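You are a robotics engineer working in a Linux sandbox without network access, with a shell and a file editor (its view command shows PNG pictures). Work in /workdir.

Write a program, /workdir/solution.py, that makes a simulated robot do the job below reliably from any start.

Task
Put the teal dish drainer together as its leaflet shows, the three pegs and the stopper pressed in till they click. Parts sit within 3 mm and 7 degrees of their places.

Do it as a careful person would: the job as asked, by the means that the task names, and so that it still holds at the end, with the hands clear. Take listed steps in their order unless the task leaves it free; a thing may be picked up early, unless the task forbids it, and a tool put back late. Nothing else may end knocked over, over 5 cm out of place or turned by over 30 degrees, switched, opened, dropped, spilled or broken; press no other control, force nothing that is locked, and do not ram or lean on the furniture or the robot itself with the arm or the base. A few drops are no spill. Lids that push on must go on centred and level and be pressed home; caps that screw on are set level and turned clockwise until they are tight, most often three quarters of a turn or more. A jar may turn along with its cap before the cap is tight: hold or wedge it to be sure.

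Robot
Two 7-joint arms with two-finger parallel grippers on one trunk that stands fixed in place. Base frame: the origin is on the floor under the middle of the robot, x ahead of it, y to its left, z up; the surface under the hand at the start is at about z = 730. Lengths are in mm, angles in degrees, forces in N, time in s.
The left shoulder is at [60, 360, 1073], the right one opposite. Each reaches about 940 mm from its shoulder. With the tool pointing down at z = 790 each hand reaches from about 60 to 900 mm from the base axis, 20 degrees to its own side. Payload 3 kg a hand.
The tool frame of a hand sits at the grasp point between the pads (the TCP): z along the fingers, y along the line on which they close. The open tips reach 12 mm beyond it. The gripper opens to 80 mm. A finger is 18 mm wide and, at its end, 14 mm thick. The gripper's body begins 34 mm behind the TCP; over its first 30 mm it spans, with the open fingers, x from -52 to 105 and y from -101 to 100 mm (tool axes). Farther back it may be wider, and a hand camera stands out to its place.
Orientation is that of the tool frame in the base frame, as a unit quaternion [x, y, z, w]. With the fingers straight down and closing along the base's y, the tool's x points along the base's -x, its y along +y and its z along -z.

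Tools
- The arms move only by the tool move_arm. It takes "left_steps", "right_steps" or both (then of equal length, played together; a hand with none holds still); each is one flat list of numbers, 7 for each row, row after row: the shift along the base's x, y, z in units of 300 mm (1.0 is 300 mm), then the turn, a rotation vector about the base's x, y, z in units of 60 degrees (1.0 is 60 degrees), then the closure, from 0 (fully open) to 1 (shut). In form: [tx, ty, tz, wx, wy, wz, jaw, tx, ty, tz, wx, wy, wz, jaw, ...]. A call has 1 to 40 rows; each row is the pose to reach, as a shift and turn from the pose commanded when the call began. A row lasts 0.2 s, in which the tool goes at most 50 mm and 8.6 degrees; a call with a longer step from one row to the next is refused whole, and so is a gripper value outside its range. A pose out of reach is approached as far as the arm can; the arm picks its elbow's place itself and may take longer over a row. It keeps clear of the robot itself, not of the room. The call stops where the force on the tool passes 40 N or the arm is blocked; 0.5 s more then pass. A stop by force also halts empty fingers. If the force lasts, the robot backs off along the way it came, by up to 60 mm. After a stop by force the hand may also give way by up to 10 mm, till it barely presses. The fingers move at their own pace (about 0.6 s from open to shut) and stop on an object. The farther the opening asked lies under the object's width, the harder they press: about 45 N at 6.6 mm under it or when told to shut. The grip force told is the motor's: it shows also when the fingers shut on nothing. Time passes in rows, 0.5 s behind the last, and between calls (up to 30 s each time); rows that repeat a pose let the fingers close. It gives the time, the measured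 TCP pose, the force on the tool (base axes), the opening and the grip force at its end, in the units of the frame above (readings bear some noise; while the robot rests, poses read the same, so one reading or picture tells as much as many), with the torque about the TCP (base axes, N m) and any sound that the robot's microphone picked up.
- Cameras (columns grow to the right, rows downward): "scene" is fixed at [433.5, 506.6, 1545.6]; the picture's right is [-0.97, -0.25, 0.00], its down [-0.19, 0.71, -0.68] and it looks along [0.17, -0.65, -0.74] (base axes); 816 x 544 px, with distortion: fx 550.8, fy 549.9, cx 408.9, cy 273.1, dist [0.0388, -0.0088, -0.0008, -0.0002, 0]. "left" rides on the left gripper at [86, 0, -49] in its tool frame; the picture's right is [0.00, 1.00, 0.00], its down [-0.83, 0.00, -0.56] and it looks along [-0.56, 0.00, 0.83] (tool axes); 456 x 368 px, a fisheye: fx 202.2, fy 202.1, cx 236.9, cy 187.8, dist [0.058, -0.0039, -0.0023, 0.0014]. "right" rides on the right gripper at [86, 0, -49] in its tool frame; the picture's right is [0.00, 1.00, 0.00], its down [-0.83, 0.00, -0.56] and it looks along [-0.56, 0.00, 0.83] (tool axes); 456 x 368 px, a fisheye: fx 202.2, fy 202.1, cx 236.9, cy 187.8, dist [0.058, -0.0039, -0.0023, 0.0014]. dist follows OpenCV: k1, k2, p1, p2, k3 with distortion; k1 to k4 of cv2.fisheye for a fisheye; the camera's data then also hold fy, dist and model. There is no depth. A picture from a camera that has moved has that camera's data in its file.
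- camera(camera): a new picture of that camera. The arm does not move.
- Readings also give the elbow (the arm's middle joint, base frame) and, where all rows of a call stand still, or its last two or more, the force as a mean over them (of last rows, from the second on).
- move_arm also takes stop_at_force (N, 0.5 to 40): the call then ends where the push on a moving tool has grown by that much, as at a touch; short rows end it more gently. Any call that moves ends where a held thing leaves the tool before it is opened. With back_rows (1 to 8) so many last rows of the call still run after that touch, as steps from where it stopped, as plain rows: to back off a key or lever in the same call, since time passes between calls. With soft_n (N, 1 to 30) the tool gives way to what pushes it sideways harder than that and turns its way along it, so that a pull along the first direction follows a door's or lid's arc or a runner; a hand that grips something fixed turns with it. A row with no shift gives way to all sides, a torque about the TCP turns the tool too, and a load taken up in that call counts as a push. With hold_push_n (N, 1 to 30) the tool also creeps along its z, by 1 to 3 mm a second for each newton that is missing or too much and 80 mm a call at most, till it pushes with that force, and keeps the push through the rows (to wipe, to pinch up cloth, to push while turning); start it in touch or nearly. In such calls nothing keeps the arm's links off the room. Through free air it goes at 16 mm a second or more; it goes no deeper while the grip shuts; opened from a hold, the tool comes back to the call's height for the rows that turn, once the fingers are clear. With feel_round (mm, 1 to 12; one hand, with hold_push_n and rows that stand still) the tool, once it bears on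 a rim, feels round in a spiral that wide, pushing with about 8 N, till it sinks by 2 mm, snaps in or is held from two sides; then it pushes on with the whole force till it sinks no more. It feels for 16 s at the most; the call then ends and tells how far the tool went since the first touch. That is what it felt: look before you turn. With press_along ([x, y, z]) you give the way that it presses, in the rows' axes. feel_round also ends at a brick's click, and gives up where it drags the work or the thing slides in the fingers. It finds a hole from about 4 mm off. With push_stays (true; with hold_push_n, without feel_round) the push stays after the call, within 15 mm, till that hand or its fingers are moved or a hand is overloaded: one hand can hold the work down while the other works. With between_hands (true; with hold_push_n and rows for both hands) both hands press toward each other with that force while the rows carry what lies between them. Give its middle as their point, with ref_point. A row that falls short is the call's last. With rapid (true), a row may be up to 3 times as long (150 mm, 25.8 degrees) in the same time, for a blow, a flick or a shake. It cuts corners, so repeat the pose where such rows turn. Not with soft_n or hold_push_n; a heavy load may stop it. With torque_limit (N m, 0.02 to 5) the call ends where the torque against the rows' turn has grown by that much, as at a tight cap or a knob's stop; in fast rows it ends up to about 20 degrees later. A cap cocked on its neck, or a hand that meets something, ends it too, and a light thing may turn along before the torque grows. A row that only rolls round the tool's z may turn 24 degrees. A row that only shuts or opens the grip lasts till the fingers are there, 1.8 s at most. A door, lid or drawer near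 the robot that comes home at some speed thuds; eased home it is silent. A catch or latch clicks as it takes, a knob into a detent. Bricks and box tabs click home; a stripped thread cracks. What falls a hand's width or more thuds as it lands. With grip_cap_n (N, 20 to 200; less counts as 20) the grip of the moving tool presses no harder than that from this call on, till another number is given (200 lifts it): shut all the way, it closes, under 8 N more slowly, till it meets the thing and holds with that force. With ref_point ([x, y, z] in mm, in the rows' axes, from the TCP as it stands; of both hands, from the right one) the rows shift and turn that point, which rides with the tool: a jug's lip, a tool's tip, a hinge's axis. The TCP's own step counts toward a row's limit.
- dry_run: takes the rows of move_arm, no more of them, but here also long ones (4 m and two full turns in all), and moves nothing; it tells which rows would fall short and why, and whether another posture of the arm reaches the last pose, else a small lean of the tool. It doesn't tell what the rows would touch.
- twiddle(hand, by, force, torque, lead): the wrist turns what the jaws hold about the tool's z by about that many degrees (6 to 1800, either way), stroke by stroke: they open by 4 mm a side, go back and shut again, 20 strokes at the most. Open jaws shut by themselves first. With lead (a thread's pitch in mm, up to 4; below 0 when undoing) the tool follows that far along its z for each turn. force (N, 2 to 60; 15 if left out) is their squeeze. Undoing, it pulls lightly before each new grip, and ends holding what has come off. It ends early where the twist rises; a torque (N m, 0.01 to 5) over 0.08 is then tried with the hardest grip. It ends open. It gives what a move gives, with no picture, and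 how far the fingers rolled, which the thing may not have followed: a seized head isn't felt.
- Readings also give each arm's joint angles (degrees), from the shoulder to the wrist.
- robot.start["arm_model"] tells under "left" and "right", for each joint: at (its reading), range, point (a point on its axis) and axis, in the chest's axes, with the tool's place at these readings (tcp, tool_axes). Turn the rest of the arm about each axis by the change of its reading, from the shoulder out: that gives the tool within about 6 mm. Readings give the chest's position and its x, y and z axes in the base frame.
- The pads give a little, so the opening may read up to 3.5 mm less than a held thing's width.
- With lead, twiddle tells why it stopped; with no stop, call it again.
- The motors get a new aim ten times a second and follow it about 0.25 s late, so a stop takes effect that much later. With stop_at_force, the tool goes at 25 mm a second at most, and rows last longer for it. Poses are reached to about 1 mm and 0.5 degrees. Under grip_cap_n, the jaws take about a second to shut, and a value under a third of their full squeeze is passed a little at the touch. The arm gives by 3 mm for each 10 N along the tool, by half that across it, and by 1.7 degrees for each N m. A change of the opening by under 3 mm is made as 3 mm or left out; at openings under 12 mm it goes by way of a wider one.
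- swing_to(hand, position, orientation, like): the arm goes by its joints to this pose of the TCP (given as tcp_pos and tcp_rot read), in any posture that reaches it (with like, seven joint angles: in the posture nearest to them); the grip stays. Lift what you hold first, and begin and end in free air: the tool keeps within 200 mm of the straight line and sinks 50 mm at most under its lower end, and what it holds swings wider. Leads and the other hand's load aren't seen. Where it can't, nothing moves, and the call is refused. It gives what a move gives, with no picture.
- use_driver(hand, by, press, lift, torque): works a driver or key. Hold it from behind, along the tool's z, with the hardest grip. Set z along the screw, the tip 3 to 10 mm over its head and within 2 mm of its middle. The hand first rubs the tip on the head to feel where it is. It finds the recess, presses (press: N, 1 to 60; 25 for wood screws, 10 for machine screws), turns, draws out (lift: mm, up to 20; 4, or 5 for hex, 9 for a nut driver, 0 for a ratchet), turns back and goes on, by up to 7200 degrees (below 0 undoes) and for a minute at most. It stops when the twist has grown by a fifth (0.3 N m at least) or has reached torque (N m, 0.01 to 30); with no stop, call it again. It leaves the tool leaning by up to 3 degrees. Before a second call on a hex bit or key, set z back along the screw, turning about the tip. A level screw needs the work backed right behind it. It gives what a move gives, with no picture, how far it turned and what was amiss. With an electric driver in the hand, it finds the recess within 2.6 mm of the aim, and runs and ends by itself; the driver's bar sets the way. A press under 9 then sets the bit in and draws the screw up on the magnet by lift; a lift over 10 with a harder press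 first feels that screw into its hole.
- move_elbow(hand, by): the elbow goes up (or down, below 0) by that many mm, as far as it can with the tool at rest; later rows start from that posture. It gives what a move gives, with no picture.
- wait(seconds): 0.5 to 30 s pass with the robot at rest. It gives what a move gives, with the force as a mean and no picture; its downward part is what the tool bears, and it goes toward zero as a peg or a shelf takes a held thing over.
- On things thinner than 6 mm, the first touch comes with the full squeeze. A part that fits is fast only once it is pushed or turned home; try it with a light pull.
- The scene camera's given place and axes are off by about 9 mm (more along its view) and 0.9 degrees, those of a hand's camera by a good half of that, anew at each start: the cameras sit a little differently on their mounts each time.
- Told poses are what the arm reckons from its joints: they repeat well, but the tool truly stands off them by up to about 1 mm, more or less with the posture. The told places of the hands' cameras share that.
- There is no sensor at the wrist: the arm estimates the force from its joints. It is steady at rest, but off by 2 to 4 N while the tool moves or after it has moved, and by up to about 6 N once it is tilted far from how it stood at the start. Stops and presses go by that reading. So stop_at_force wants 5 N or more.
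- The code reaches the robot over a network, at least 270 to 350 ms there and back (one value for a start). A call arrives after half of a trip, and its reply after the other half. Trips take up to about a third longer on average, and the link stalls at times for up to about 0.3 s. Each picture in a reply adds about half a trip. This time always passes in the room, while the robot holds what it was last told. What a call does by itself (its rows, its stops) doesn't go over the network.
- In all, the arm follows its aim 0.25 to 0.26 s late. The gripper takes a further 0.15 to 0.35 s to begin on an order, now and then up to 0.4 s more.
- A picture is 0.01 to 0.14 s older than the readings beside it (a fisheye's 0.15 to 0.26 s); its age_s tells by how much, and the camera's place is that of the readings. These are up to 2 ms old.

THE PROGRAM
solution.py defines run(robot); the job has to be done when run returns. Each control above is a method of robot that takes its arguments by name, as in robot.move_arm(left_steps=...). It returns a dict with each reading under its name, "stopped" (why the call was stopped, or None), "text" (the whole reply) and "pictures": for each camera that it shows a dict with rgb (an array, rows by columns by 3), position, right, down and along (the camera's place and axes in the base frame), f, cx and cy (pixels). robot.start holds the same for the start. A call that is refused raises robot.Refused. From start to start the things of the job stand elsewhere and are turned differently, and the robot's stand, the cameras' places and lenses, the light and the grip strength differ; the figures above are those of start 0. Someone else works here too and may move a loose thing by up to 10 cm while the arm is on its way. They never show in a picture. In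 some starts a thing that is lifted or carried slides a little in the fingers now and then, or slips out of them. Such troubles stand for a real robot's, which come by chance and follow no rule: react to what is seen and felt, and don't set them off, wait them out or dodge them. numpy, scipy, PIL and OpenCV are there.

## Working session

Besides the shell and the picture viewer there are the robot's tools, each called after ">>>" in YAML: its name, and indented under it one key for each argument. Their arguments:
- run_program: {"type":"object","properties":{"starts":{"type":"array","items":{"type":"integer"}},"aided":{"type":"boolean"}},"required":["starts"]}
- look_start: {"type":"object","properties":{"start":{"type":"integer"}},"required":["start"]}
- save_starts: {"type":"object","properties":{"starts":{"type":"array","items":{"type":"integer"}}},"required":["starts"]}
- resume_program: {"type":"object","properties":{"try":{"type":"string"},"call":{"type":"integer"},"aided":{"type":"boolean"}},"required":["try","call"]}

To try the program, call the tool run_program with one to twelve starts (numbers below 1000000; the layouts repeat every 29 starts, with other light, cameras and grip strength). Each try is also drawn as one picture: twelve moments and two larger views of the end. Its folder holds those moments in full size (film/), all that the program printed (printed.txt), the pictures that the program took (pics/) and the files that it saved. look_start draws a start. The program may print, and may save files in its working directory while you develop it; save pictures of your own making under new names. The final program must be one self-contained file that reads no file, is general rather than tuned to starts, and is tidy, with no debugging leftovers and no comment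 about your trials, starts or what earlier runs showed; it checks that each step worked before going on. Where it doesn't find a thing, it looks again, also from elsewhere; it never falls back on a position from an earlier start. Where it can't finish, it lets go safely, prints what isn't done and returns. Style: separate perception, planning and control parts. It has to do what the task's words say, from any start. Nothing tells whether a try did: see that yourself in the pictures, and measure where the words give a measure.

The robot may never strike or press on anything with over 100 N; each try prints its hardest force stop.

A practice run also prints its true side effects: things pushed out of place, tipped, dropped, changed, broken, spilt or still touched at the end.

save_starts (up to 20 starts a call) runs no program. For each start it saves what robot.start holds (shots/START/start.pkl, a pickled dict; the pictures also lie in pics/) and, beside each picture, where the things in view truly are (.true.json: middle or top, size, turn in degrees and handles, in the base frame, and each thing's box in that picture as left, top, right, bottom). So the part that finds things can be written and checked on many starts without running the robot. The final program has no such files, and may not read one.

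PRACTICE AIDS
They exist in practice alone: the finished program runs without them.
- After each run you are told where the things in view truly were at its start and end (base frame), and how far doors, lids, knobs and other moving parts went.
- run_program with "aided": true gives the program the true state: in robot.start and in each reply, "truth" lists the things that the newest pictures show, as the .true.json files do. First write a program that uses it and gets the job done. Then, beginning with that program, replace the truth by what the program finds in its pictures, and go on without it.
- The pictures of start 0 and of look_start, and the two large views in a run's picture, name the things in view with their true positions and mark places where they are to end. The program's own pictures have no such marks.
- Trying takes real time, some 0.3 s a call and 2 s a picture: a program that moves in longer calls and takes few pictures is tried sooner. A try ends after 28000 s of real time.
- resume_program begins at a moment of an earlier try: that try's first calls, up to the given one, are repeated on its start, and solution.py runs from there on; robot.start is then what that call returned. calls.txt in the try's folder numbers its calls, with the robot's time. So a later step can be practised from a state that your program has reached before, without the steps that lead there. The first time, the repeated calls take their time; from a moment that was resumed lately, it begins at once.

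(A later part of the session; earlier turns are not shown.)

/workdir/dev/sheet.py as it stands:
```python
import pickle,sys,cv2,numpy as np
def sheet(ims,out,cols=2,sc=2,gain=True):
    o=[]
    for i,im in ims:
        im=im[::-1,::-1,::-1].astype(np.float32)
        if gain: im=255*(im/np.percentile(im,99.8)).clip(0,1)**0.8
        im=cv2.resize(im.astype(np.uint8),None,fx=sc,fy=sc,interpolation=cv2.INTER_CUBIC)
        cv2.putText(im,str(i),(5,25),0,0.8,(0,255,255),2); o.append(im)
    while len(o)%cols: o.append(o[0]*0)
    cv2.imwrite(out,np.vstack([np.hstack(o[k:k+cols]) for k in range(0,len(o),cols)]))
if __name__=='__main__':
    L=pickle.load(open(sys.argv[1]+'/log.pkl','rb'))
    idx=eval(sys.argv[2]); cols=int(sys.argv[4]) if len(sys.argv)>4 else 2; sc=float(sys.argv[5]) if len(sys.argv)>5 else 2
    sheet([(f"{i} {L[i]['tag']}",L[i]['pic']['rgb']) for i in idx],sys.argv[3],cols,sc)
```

View /workdir/v/a.png

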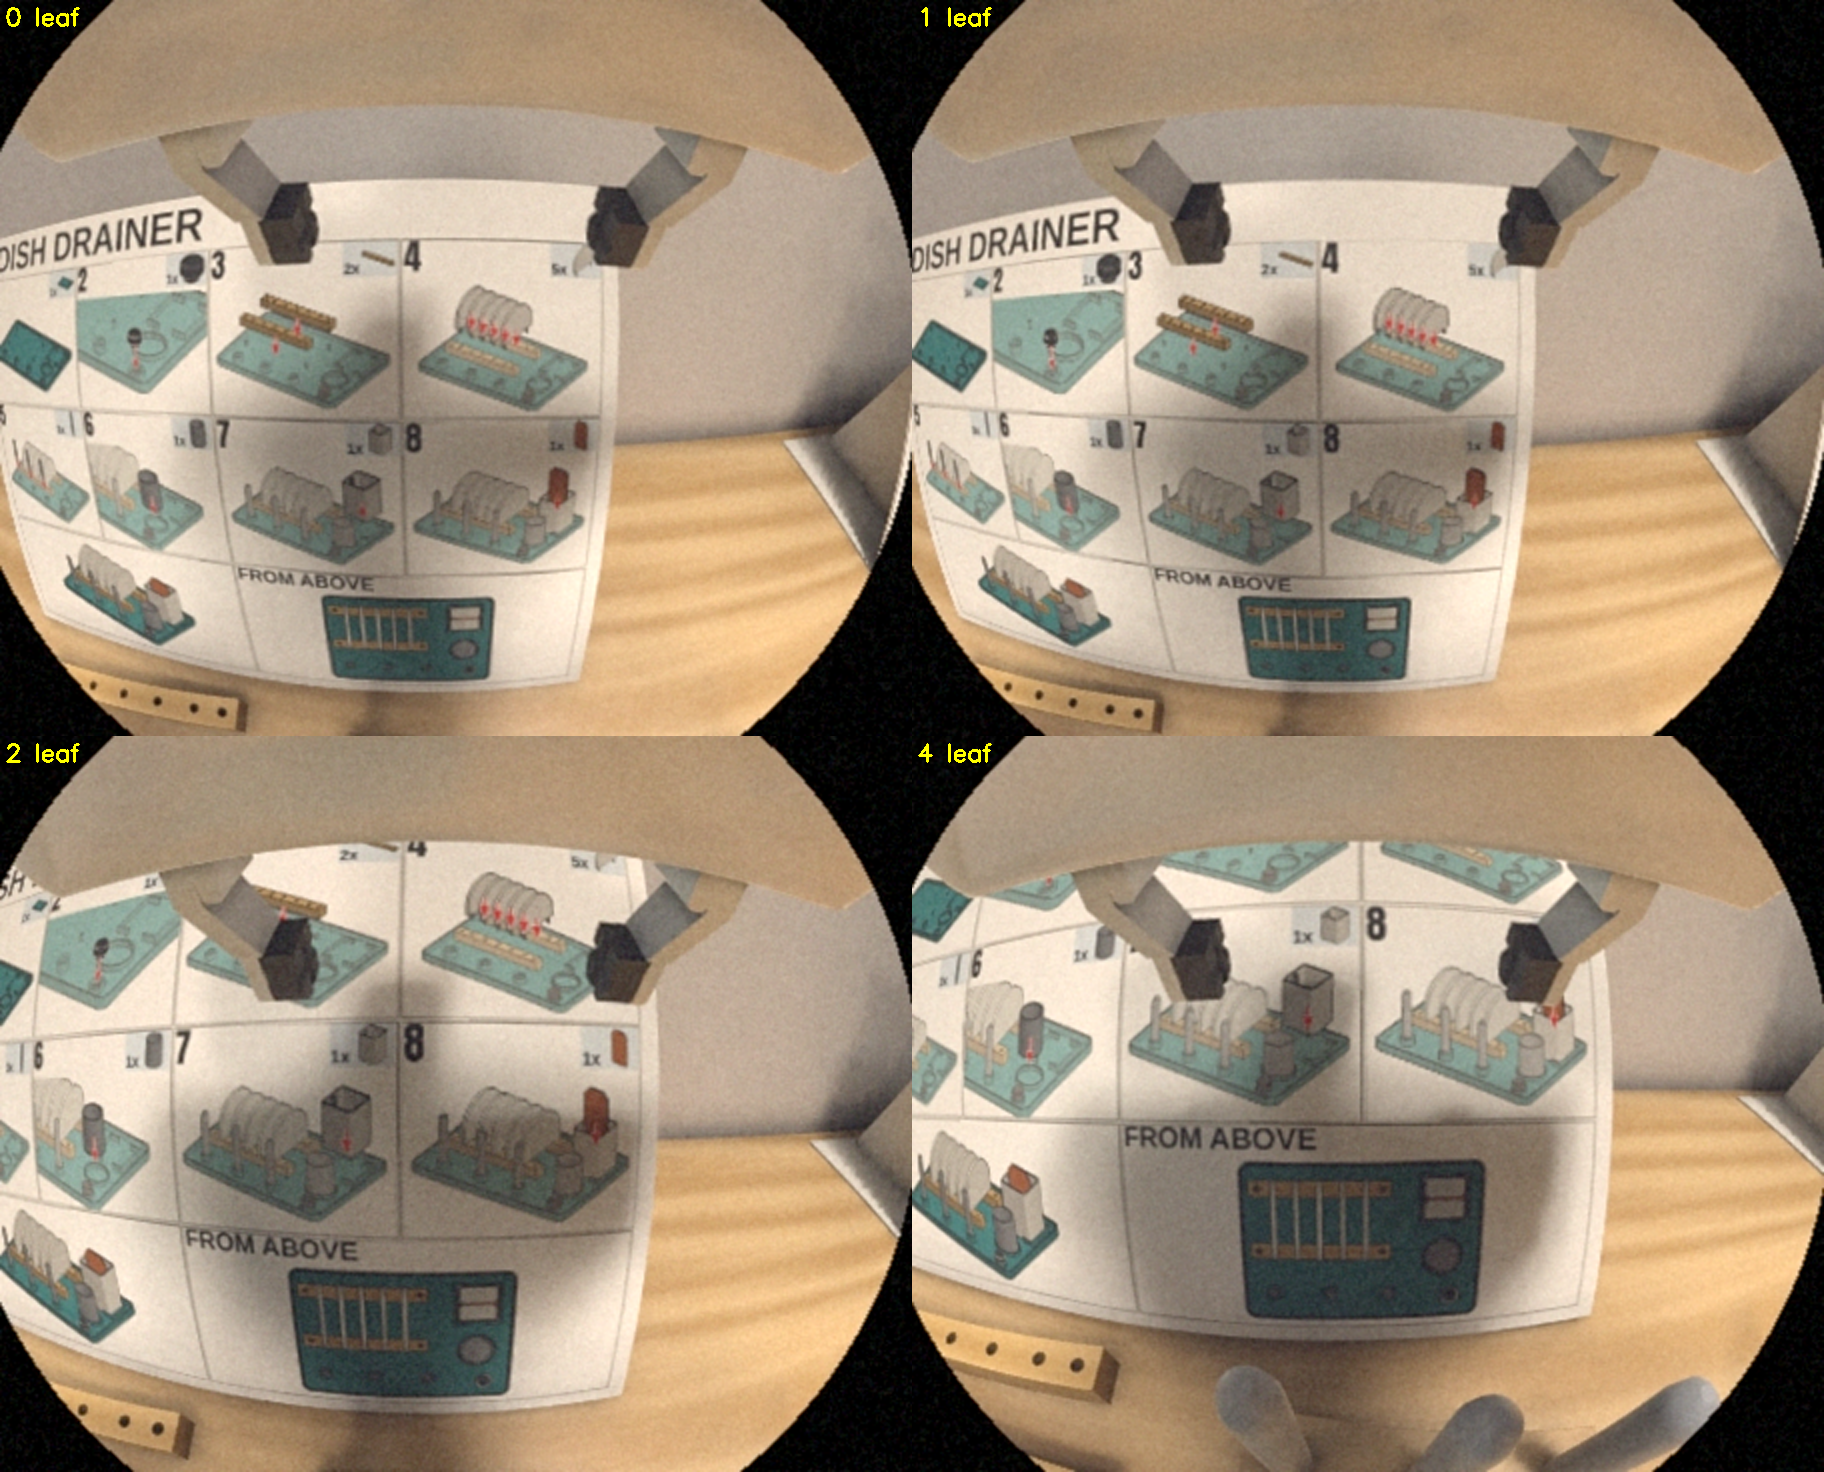

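View /workdir/v/b.png

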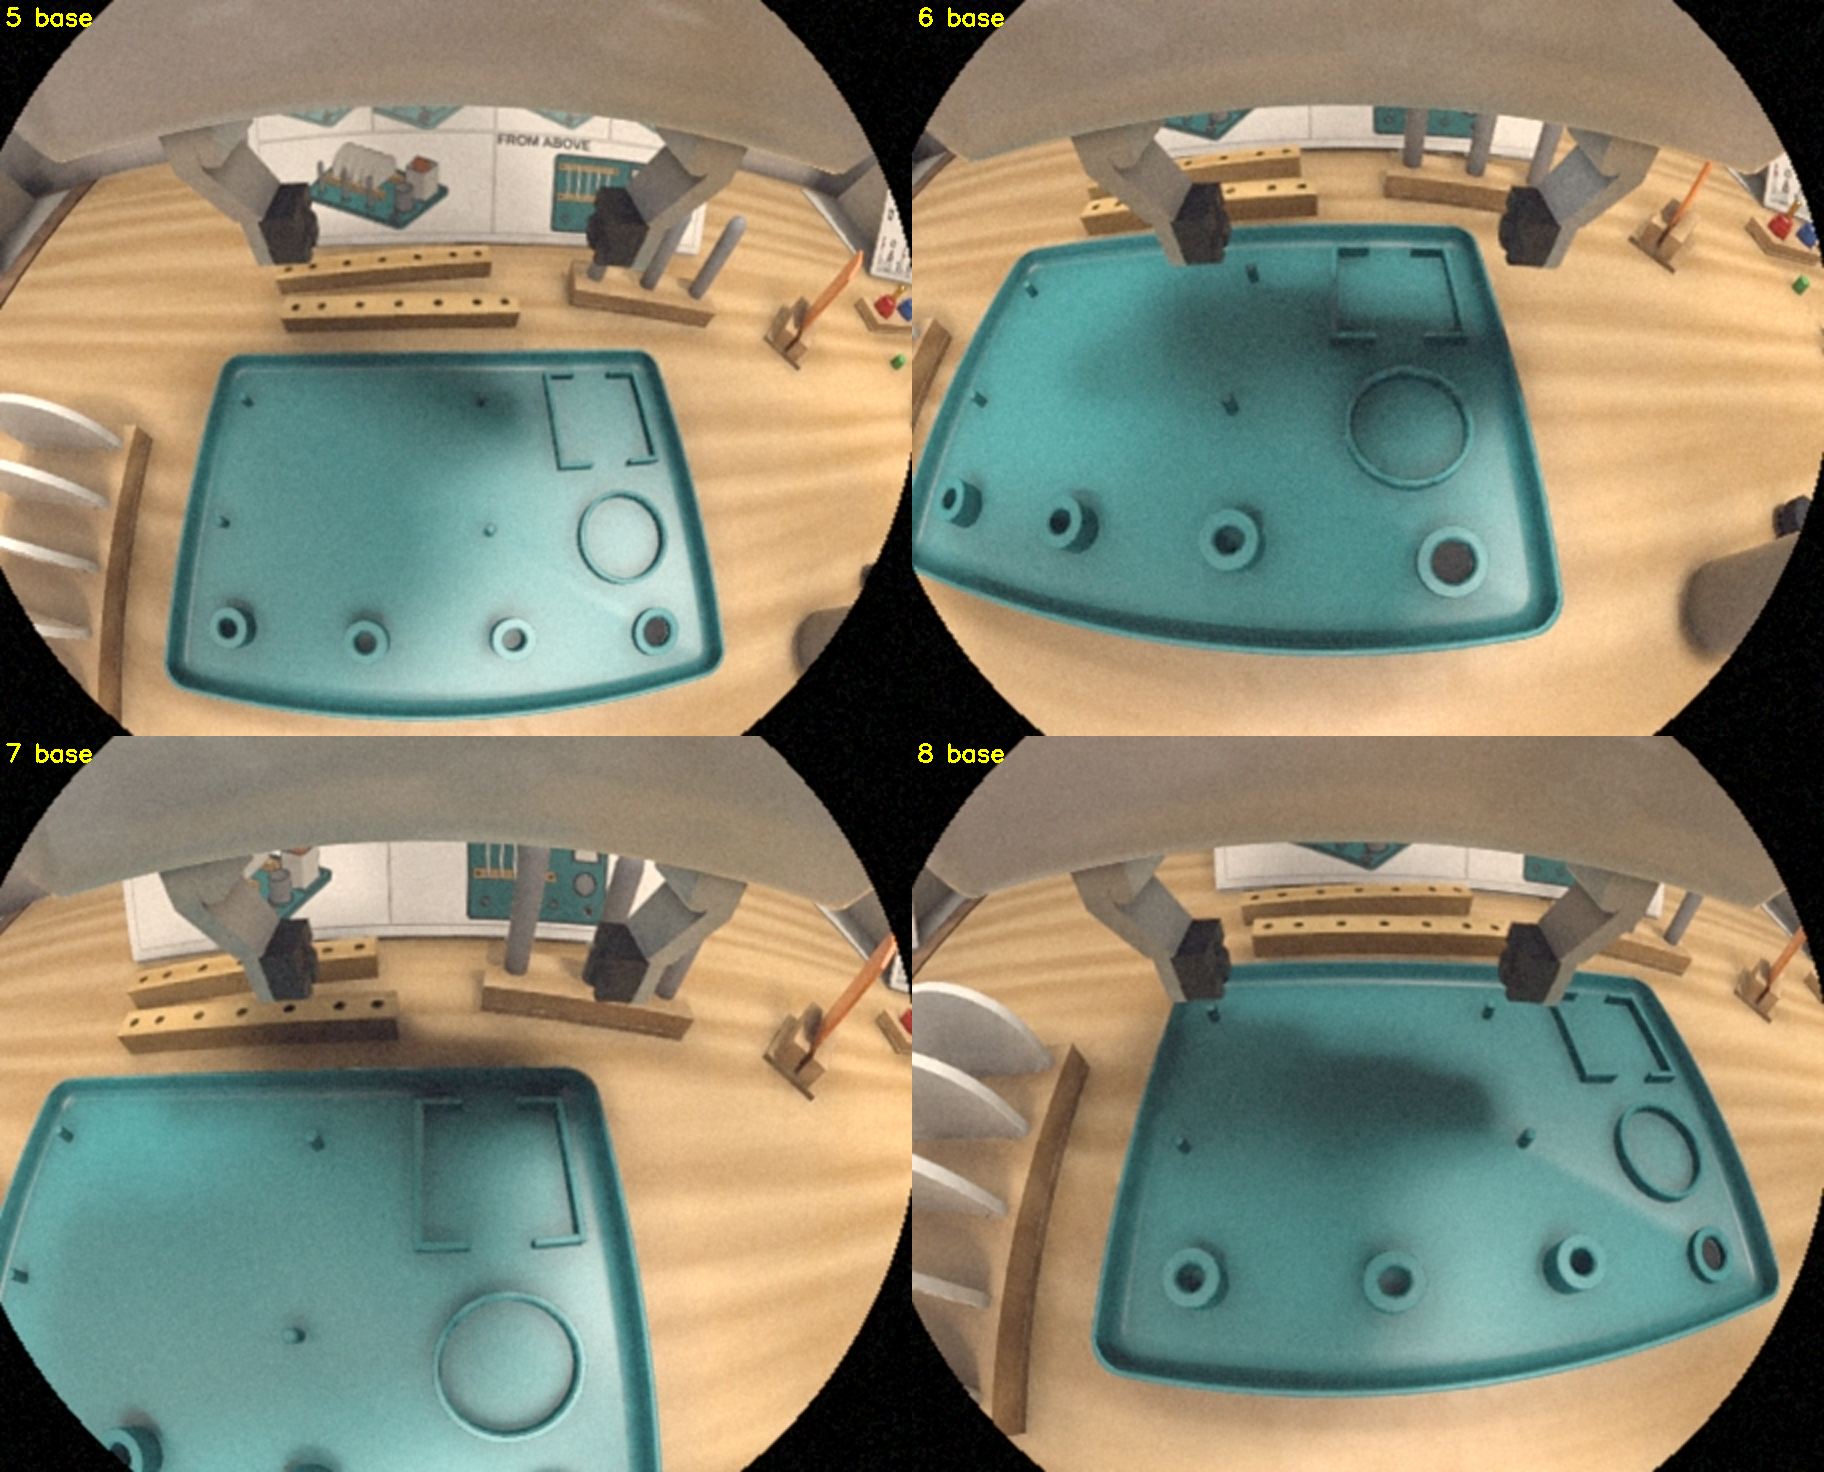

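View /workdir/v/c.png

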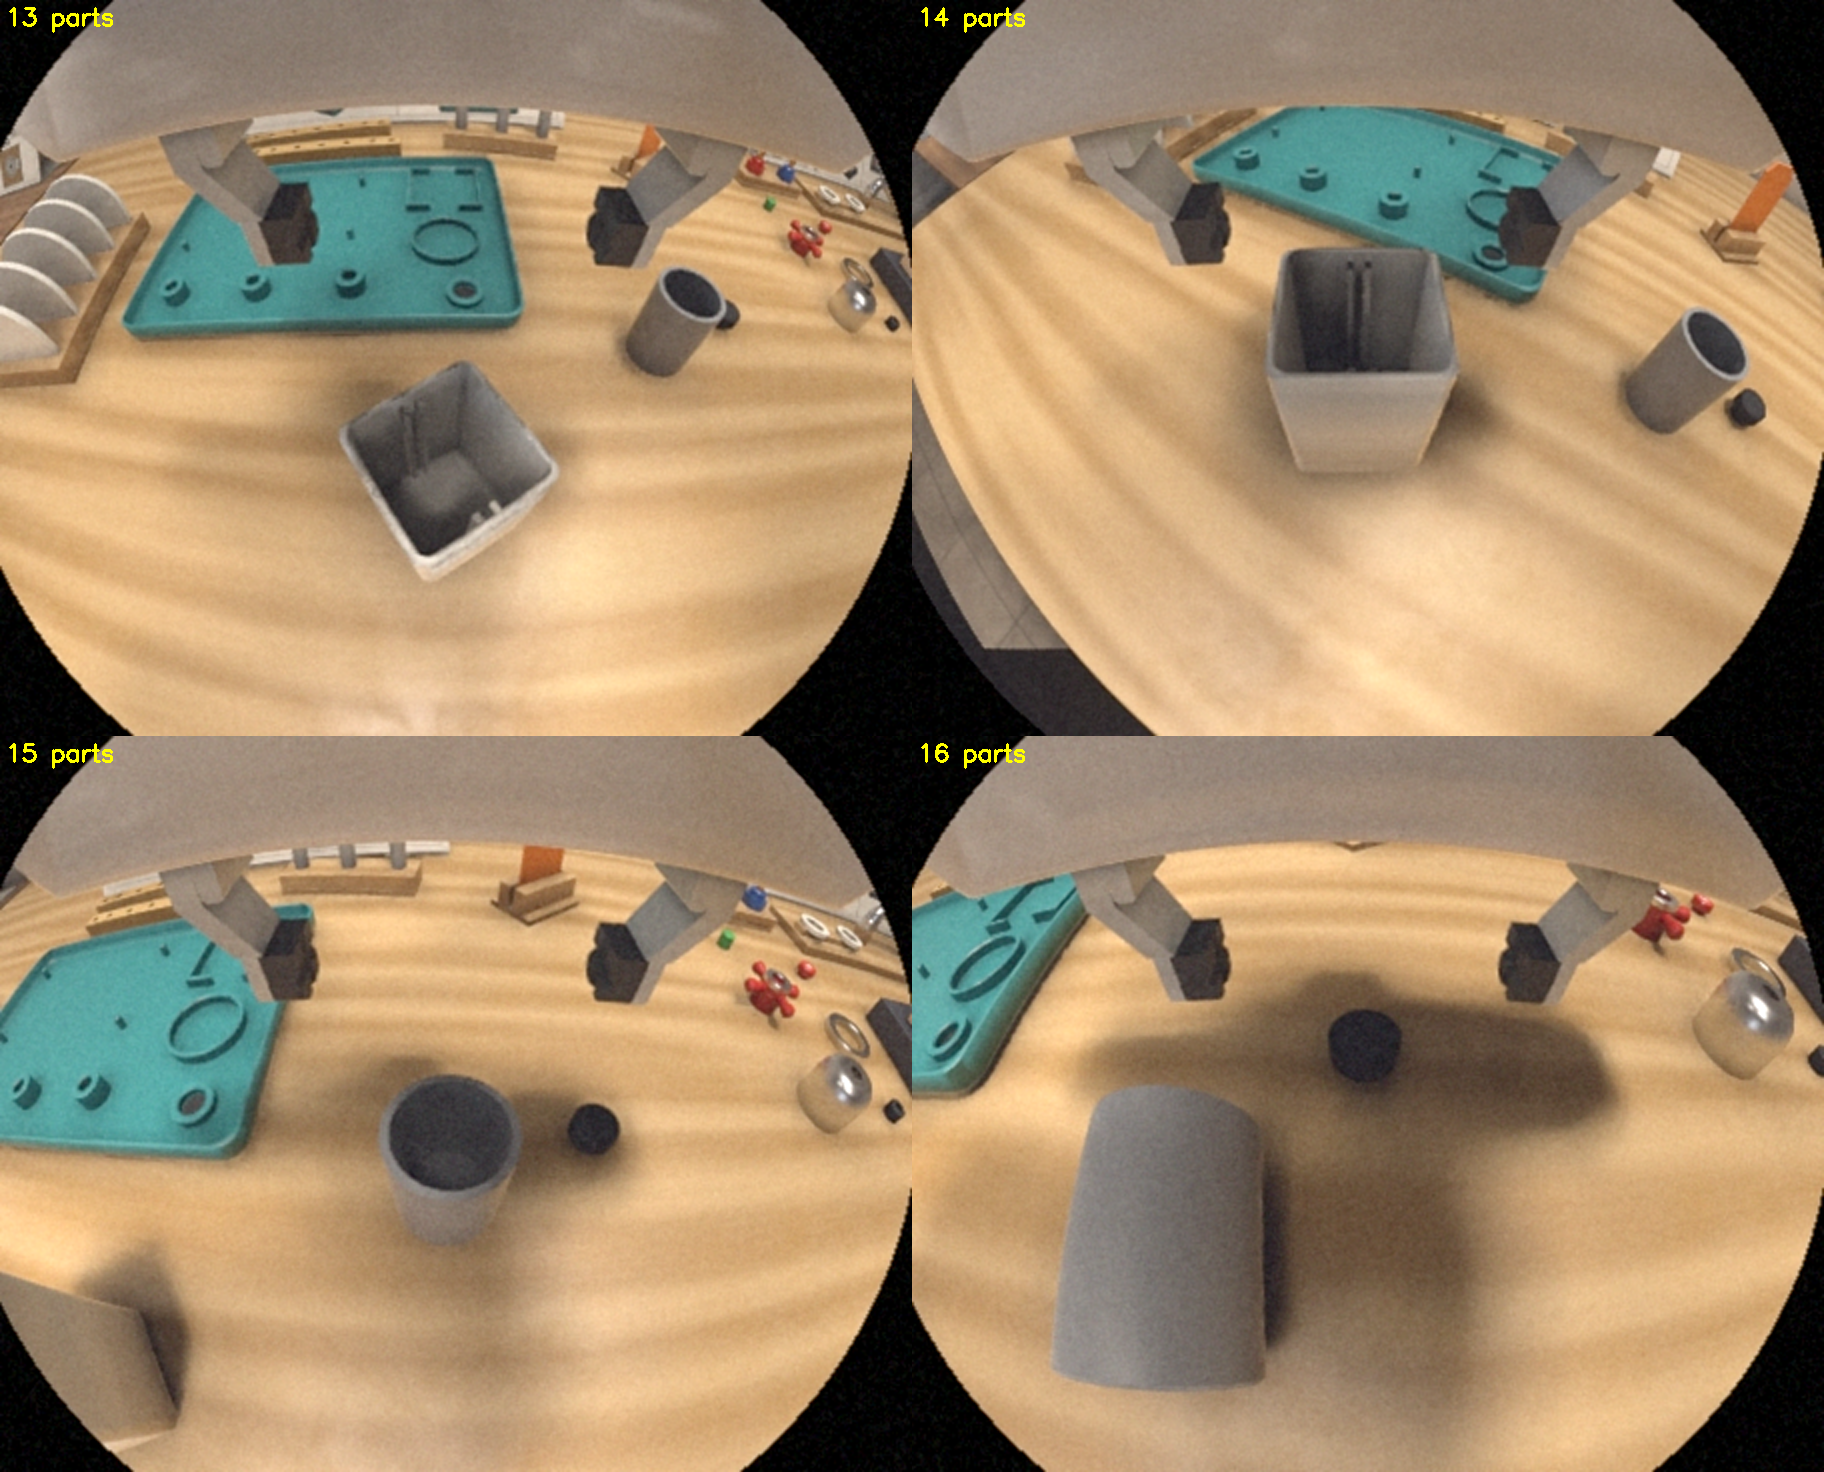

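View /workdir/v/d.png

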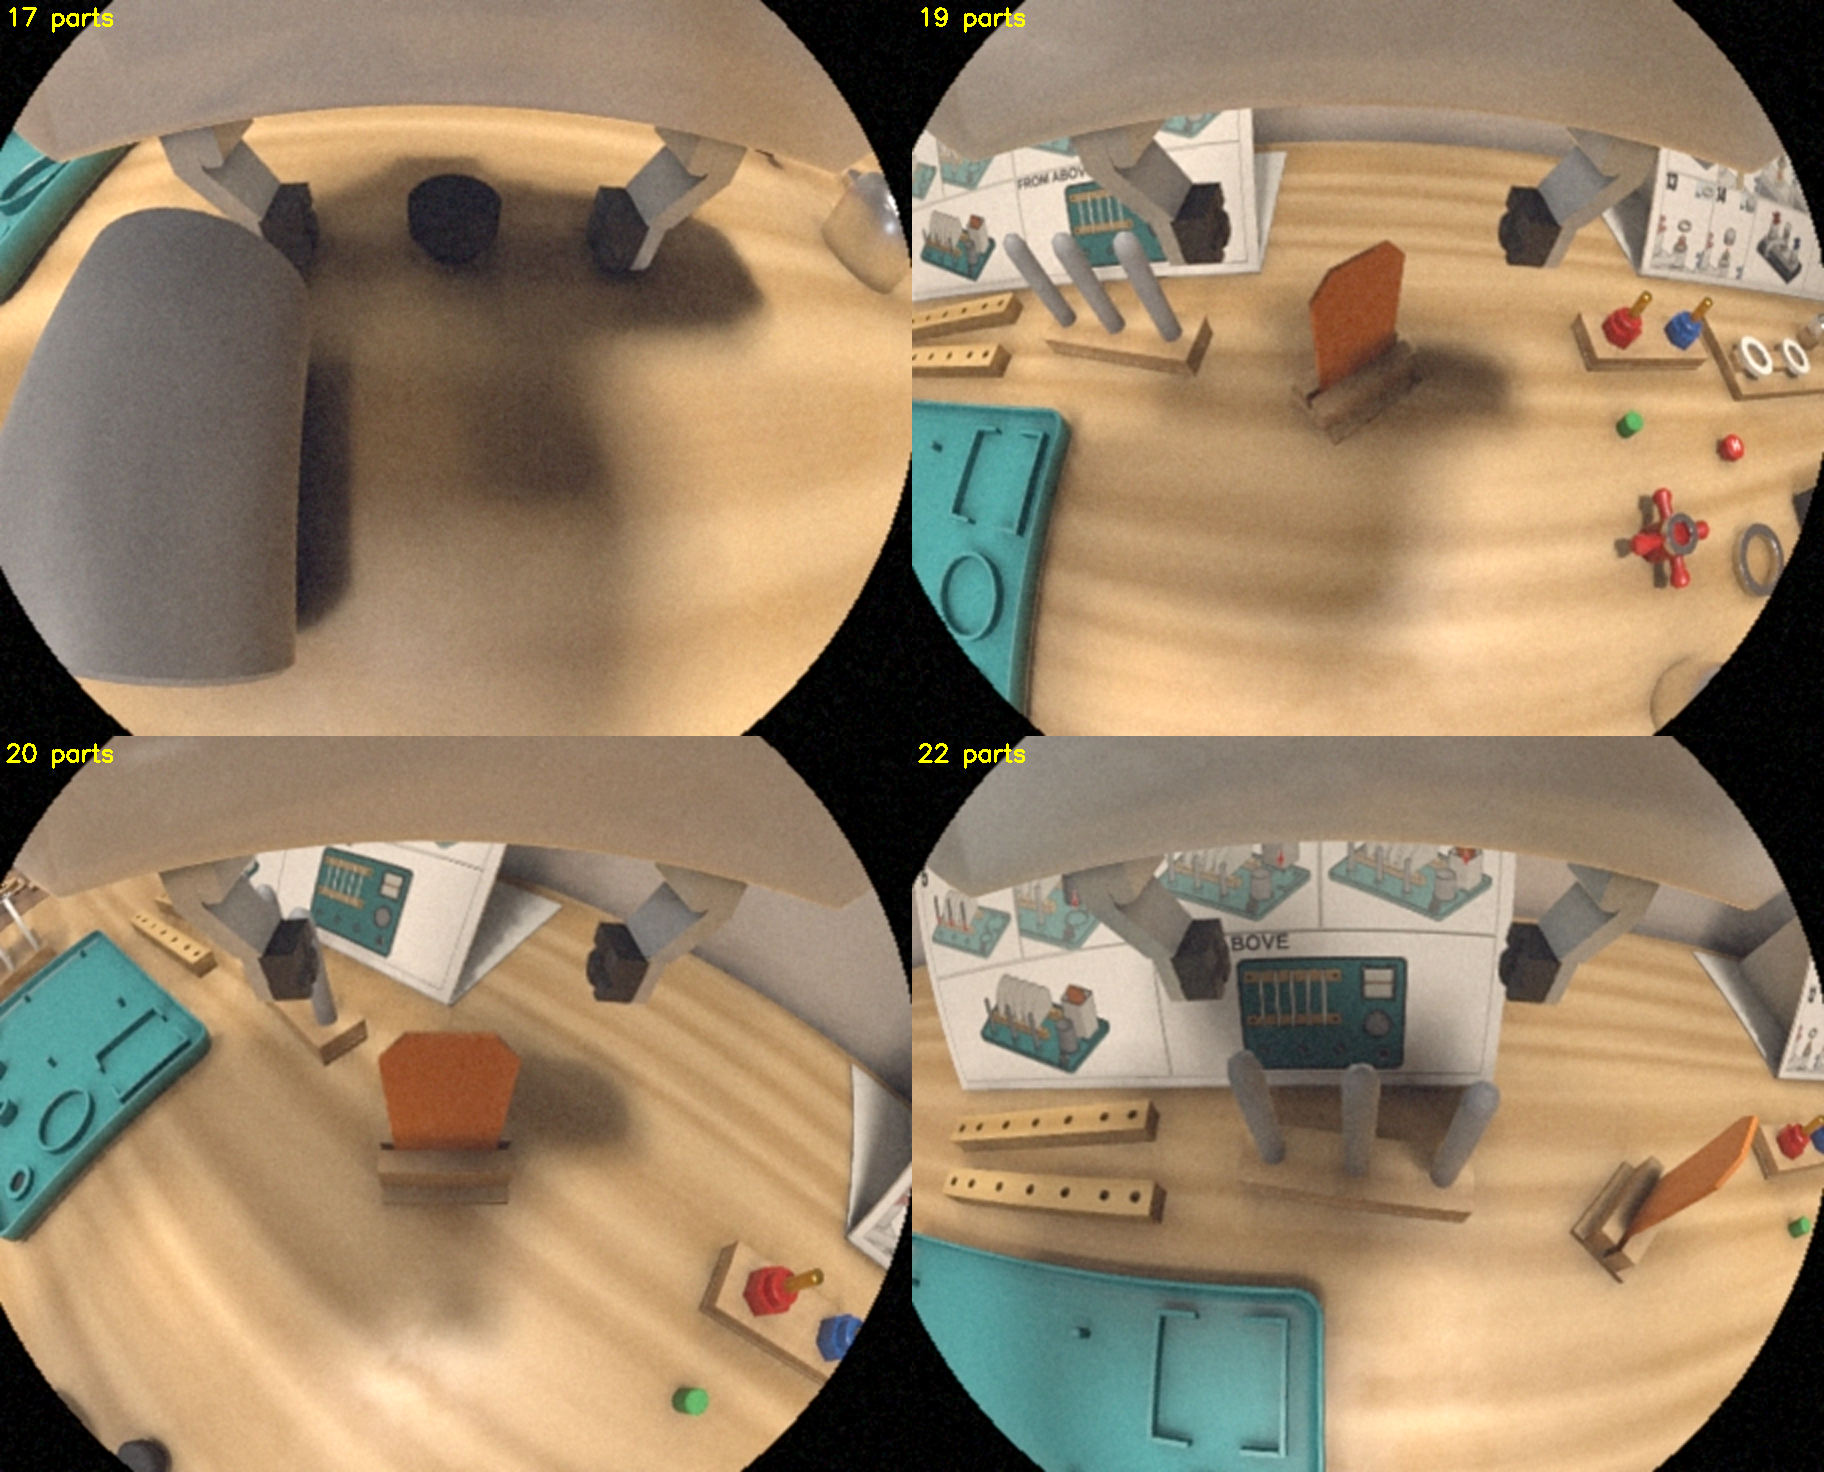

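View /workdir/v/e.png

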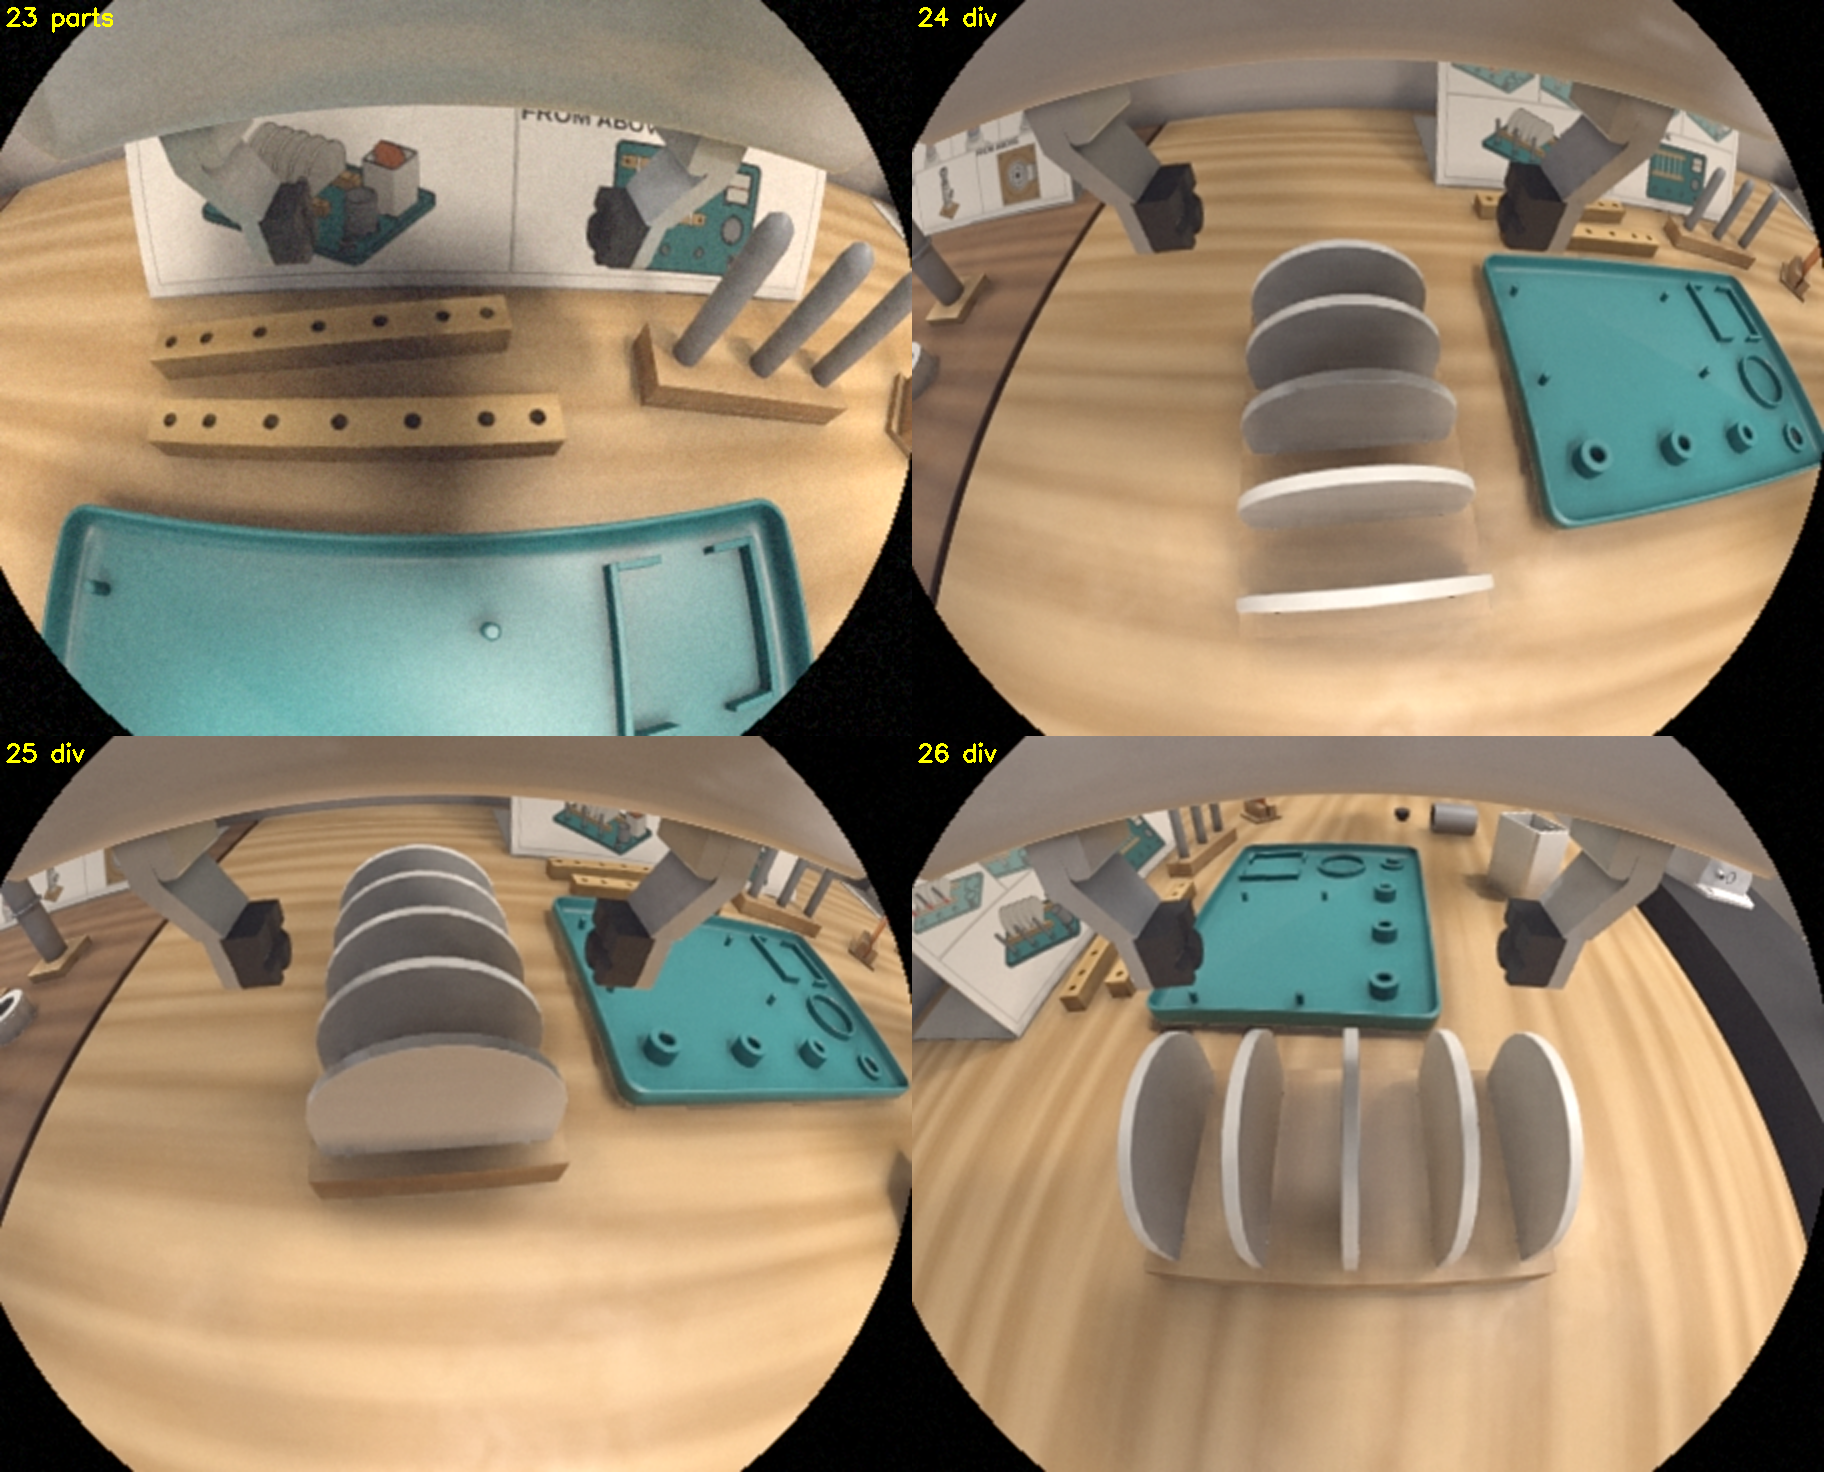

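```bash
cd /workdir
cat > dev/cam.py <<'E'
import numpy as np, cv2, pickle
from scipy.spatial.transform import Rotation as Rot
def camRT(p):
    R=np.column_stack([p['right'],p['down'],p['along']]); u,s,v=np.linalg.svd(R)
    return u@v, np.array(p['position'],float)
def proj(p,X,corr=None):
    R,t=camRT(p)
    if corr is not None:
        t=t+R@corr[:3]; R=R@Rot.from_rotvec(np.radians(corr[3:6])).as_matrix()
    Y=(np.asarray(X)-t)@R
    k=p['dist']
    if p['model']=='fisheye':
        r=np.hypot(Y[...,0],Y[...,1])+1e-9; th=np.arctan2(r,Y[...,2]); t2=th*th
        s=th*(1+t2*(k[0]+t2*(k[1]+t2*(k[2]+t2*k[3]))))/r
        x,y=Y[...,0]*s,Y[...,1]*s
    else:
        a,b=Y[...,0]/Y[...,2],Y[...,1]/Y[...,2]; r2=a*a+b*b; q=1+r2*(k[0]+r2*(k[1]+r2*k[4]))
        x=a*q+2*k[2]*a*b+k[3]*(r2+2*a*a); y=b*q+k[2]*(r2+2*b*b)+2*k[3]*a*b
    return np.stack([p['f']*x+p['cx'],p['fy']*y+p['cy']],-1)
def rz(d):
    c,s=np.cos(np.radians(d)),np.sin(np.radians(d)); return np.array([[c,-s,0],[s,c,0],[0,0,1.]])
def ortho(p,o,R,xr,yr,s=4,corr=None):
    xs=np.arange(xr[0],xr[1],1/s); ys=np.arange(yr[1],yr[0],-1/s)
    X,Y=np.meshgrid(xs,ys); P=o+X[...,None]*R[:,0]+Y[...,None]*R[:,1]
    uv=proj(p,P,corr).astype(np.float32)
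    im=cv2.remap(p['rgb'][:,:,::-1].copy(),uv[...,0],uv[...,1],cv2.INTER_CUBIC)
    return im
def grid(im,xr,yr,s,step=20):
    for x in range(int(np.ceil(xr[0]/step))*step,int(xr[1]),step):
        u=int((x-xr[0])*s); im[::6,u]=(0,255,255); cv2.putText(im,str(x),(u+2,12),0,0.4,(0,255,255),1)
    for y in range(int(np.ceil(yr[0]/step))*step,int(yr[1]),step):
        v=min(int((yr[1]-y)*s),im.shape[0]-1); im[v,::6]=(0,255,255); cv2.putText(im,str(y),(2,v-2),0,0.4,(0,255,255),1)
    return im
E
cat > /tmp/o.py <<'E'
import sys; sys.path.insert(0,'dev')
from cam import *
L=pickle.load(open('runs/005_start8/log.pkl','rb'))
xr,yr=(-165,165),(-120,120)
im=ortho(L[5]['pic'],np.array([638,-51,736.]),rz(-89),xr,yr,4)
im=np.clip(im*1.6,0,255).astype(np.uint8)
cv2.imwrite('v/a.png',grid(im,xr,yr,4))
E
python3 /tmp/o.py
```

```text
(no output)
```

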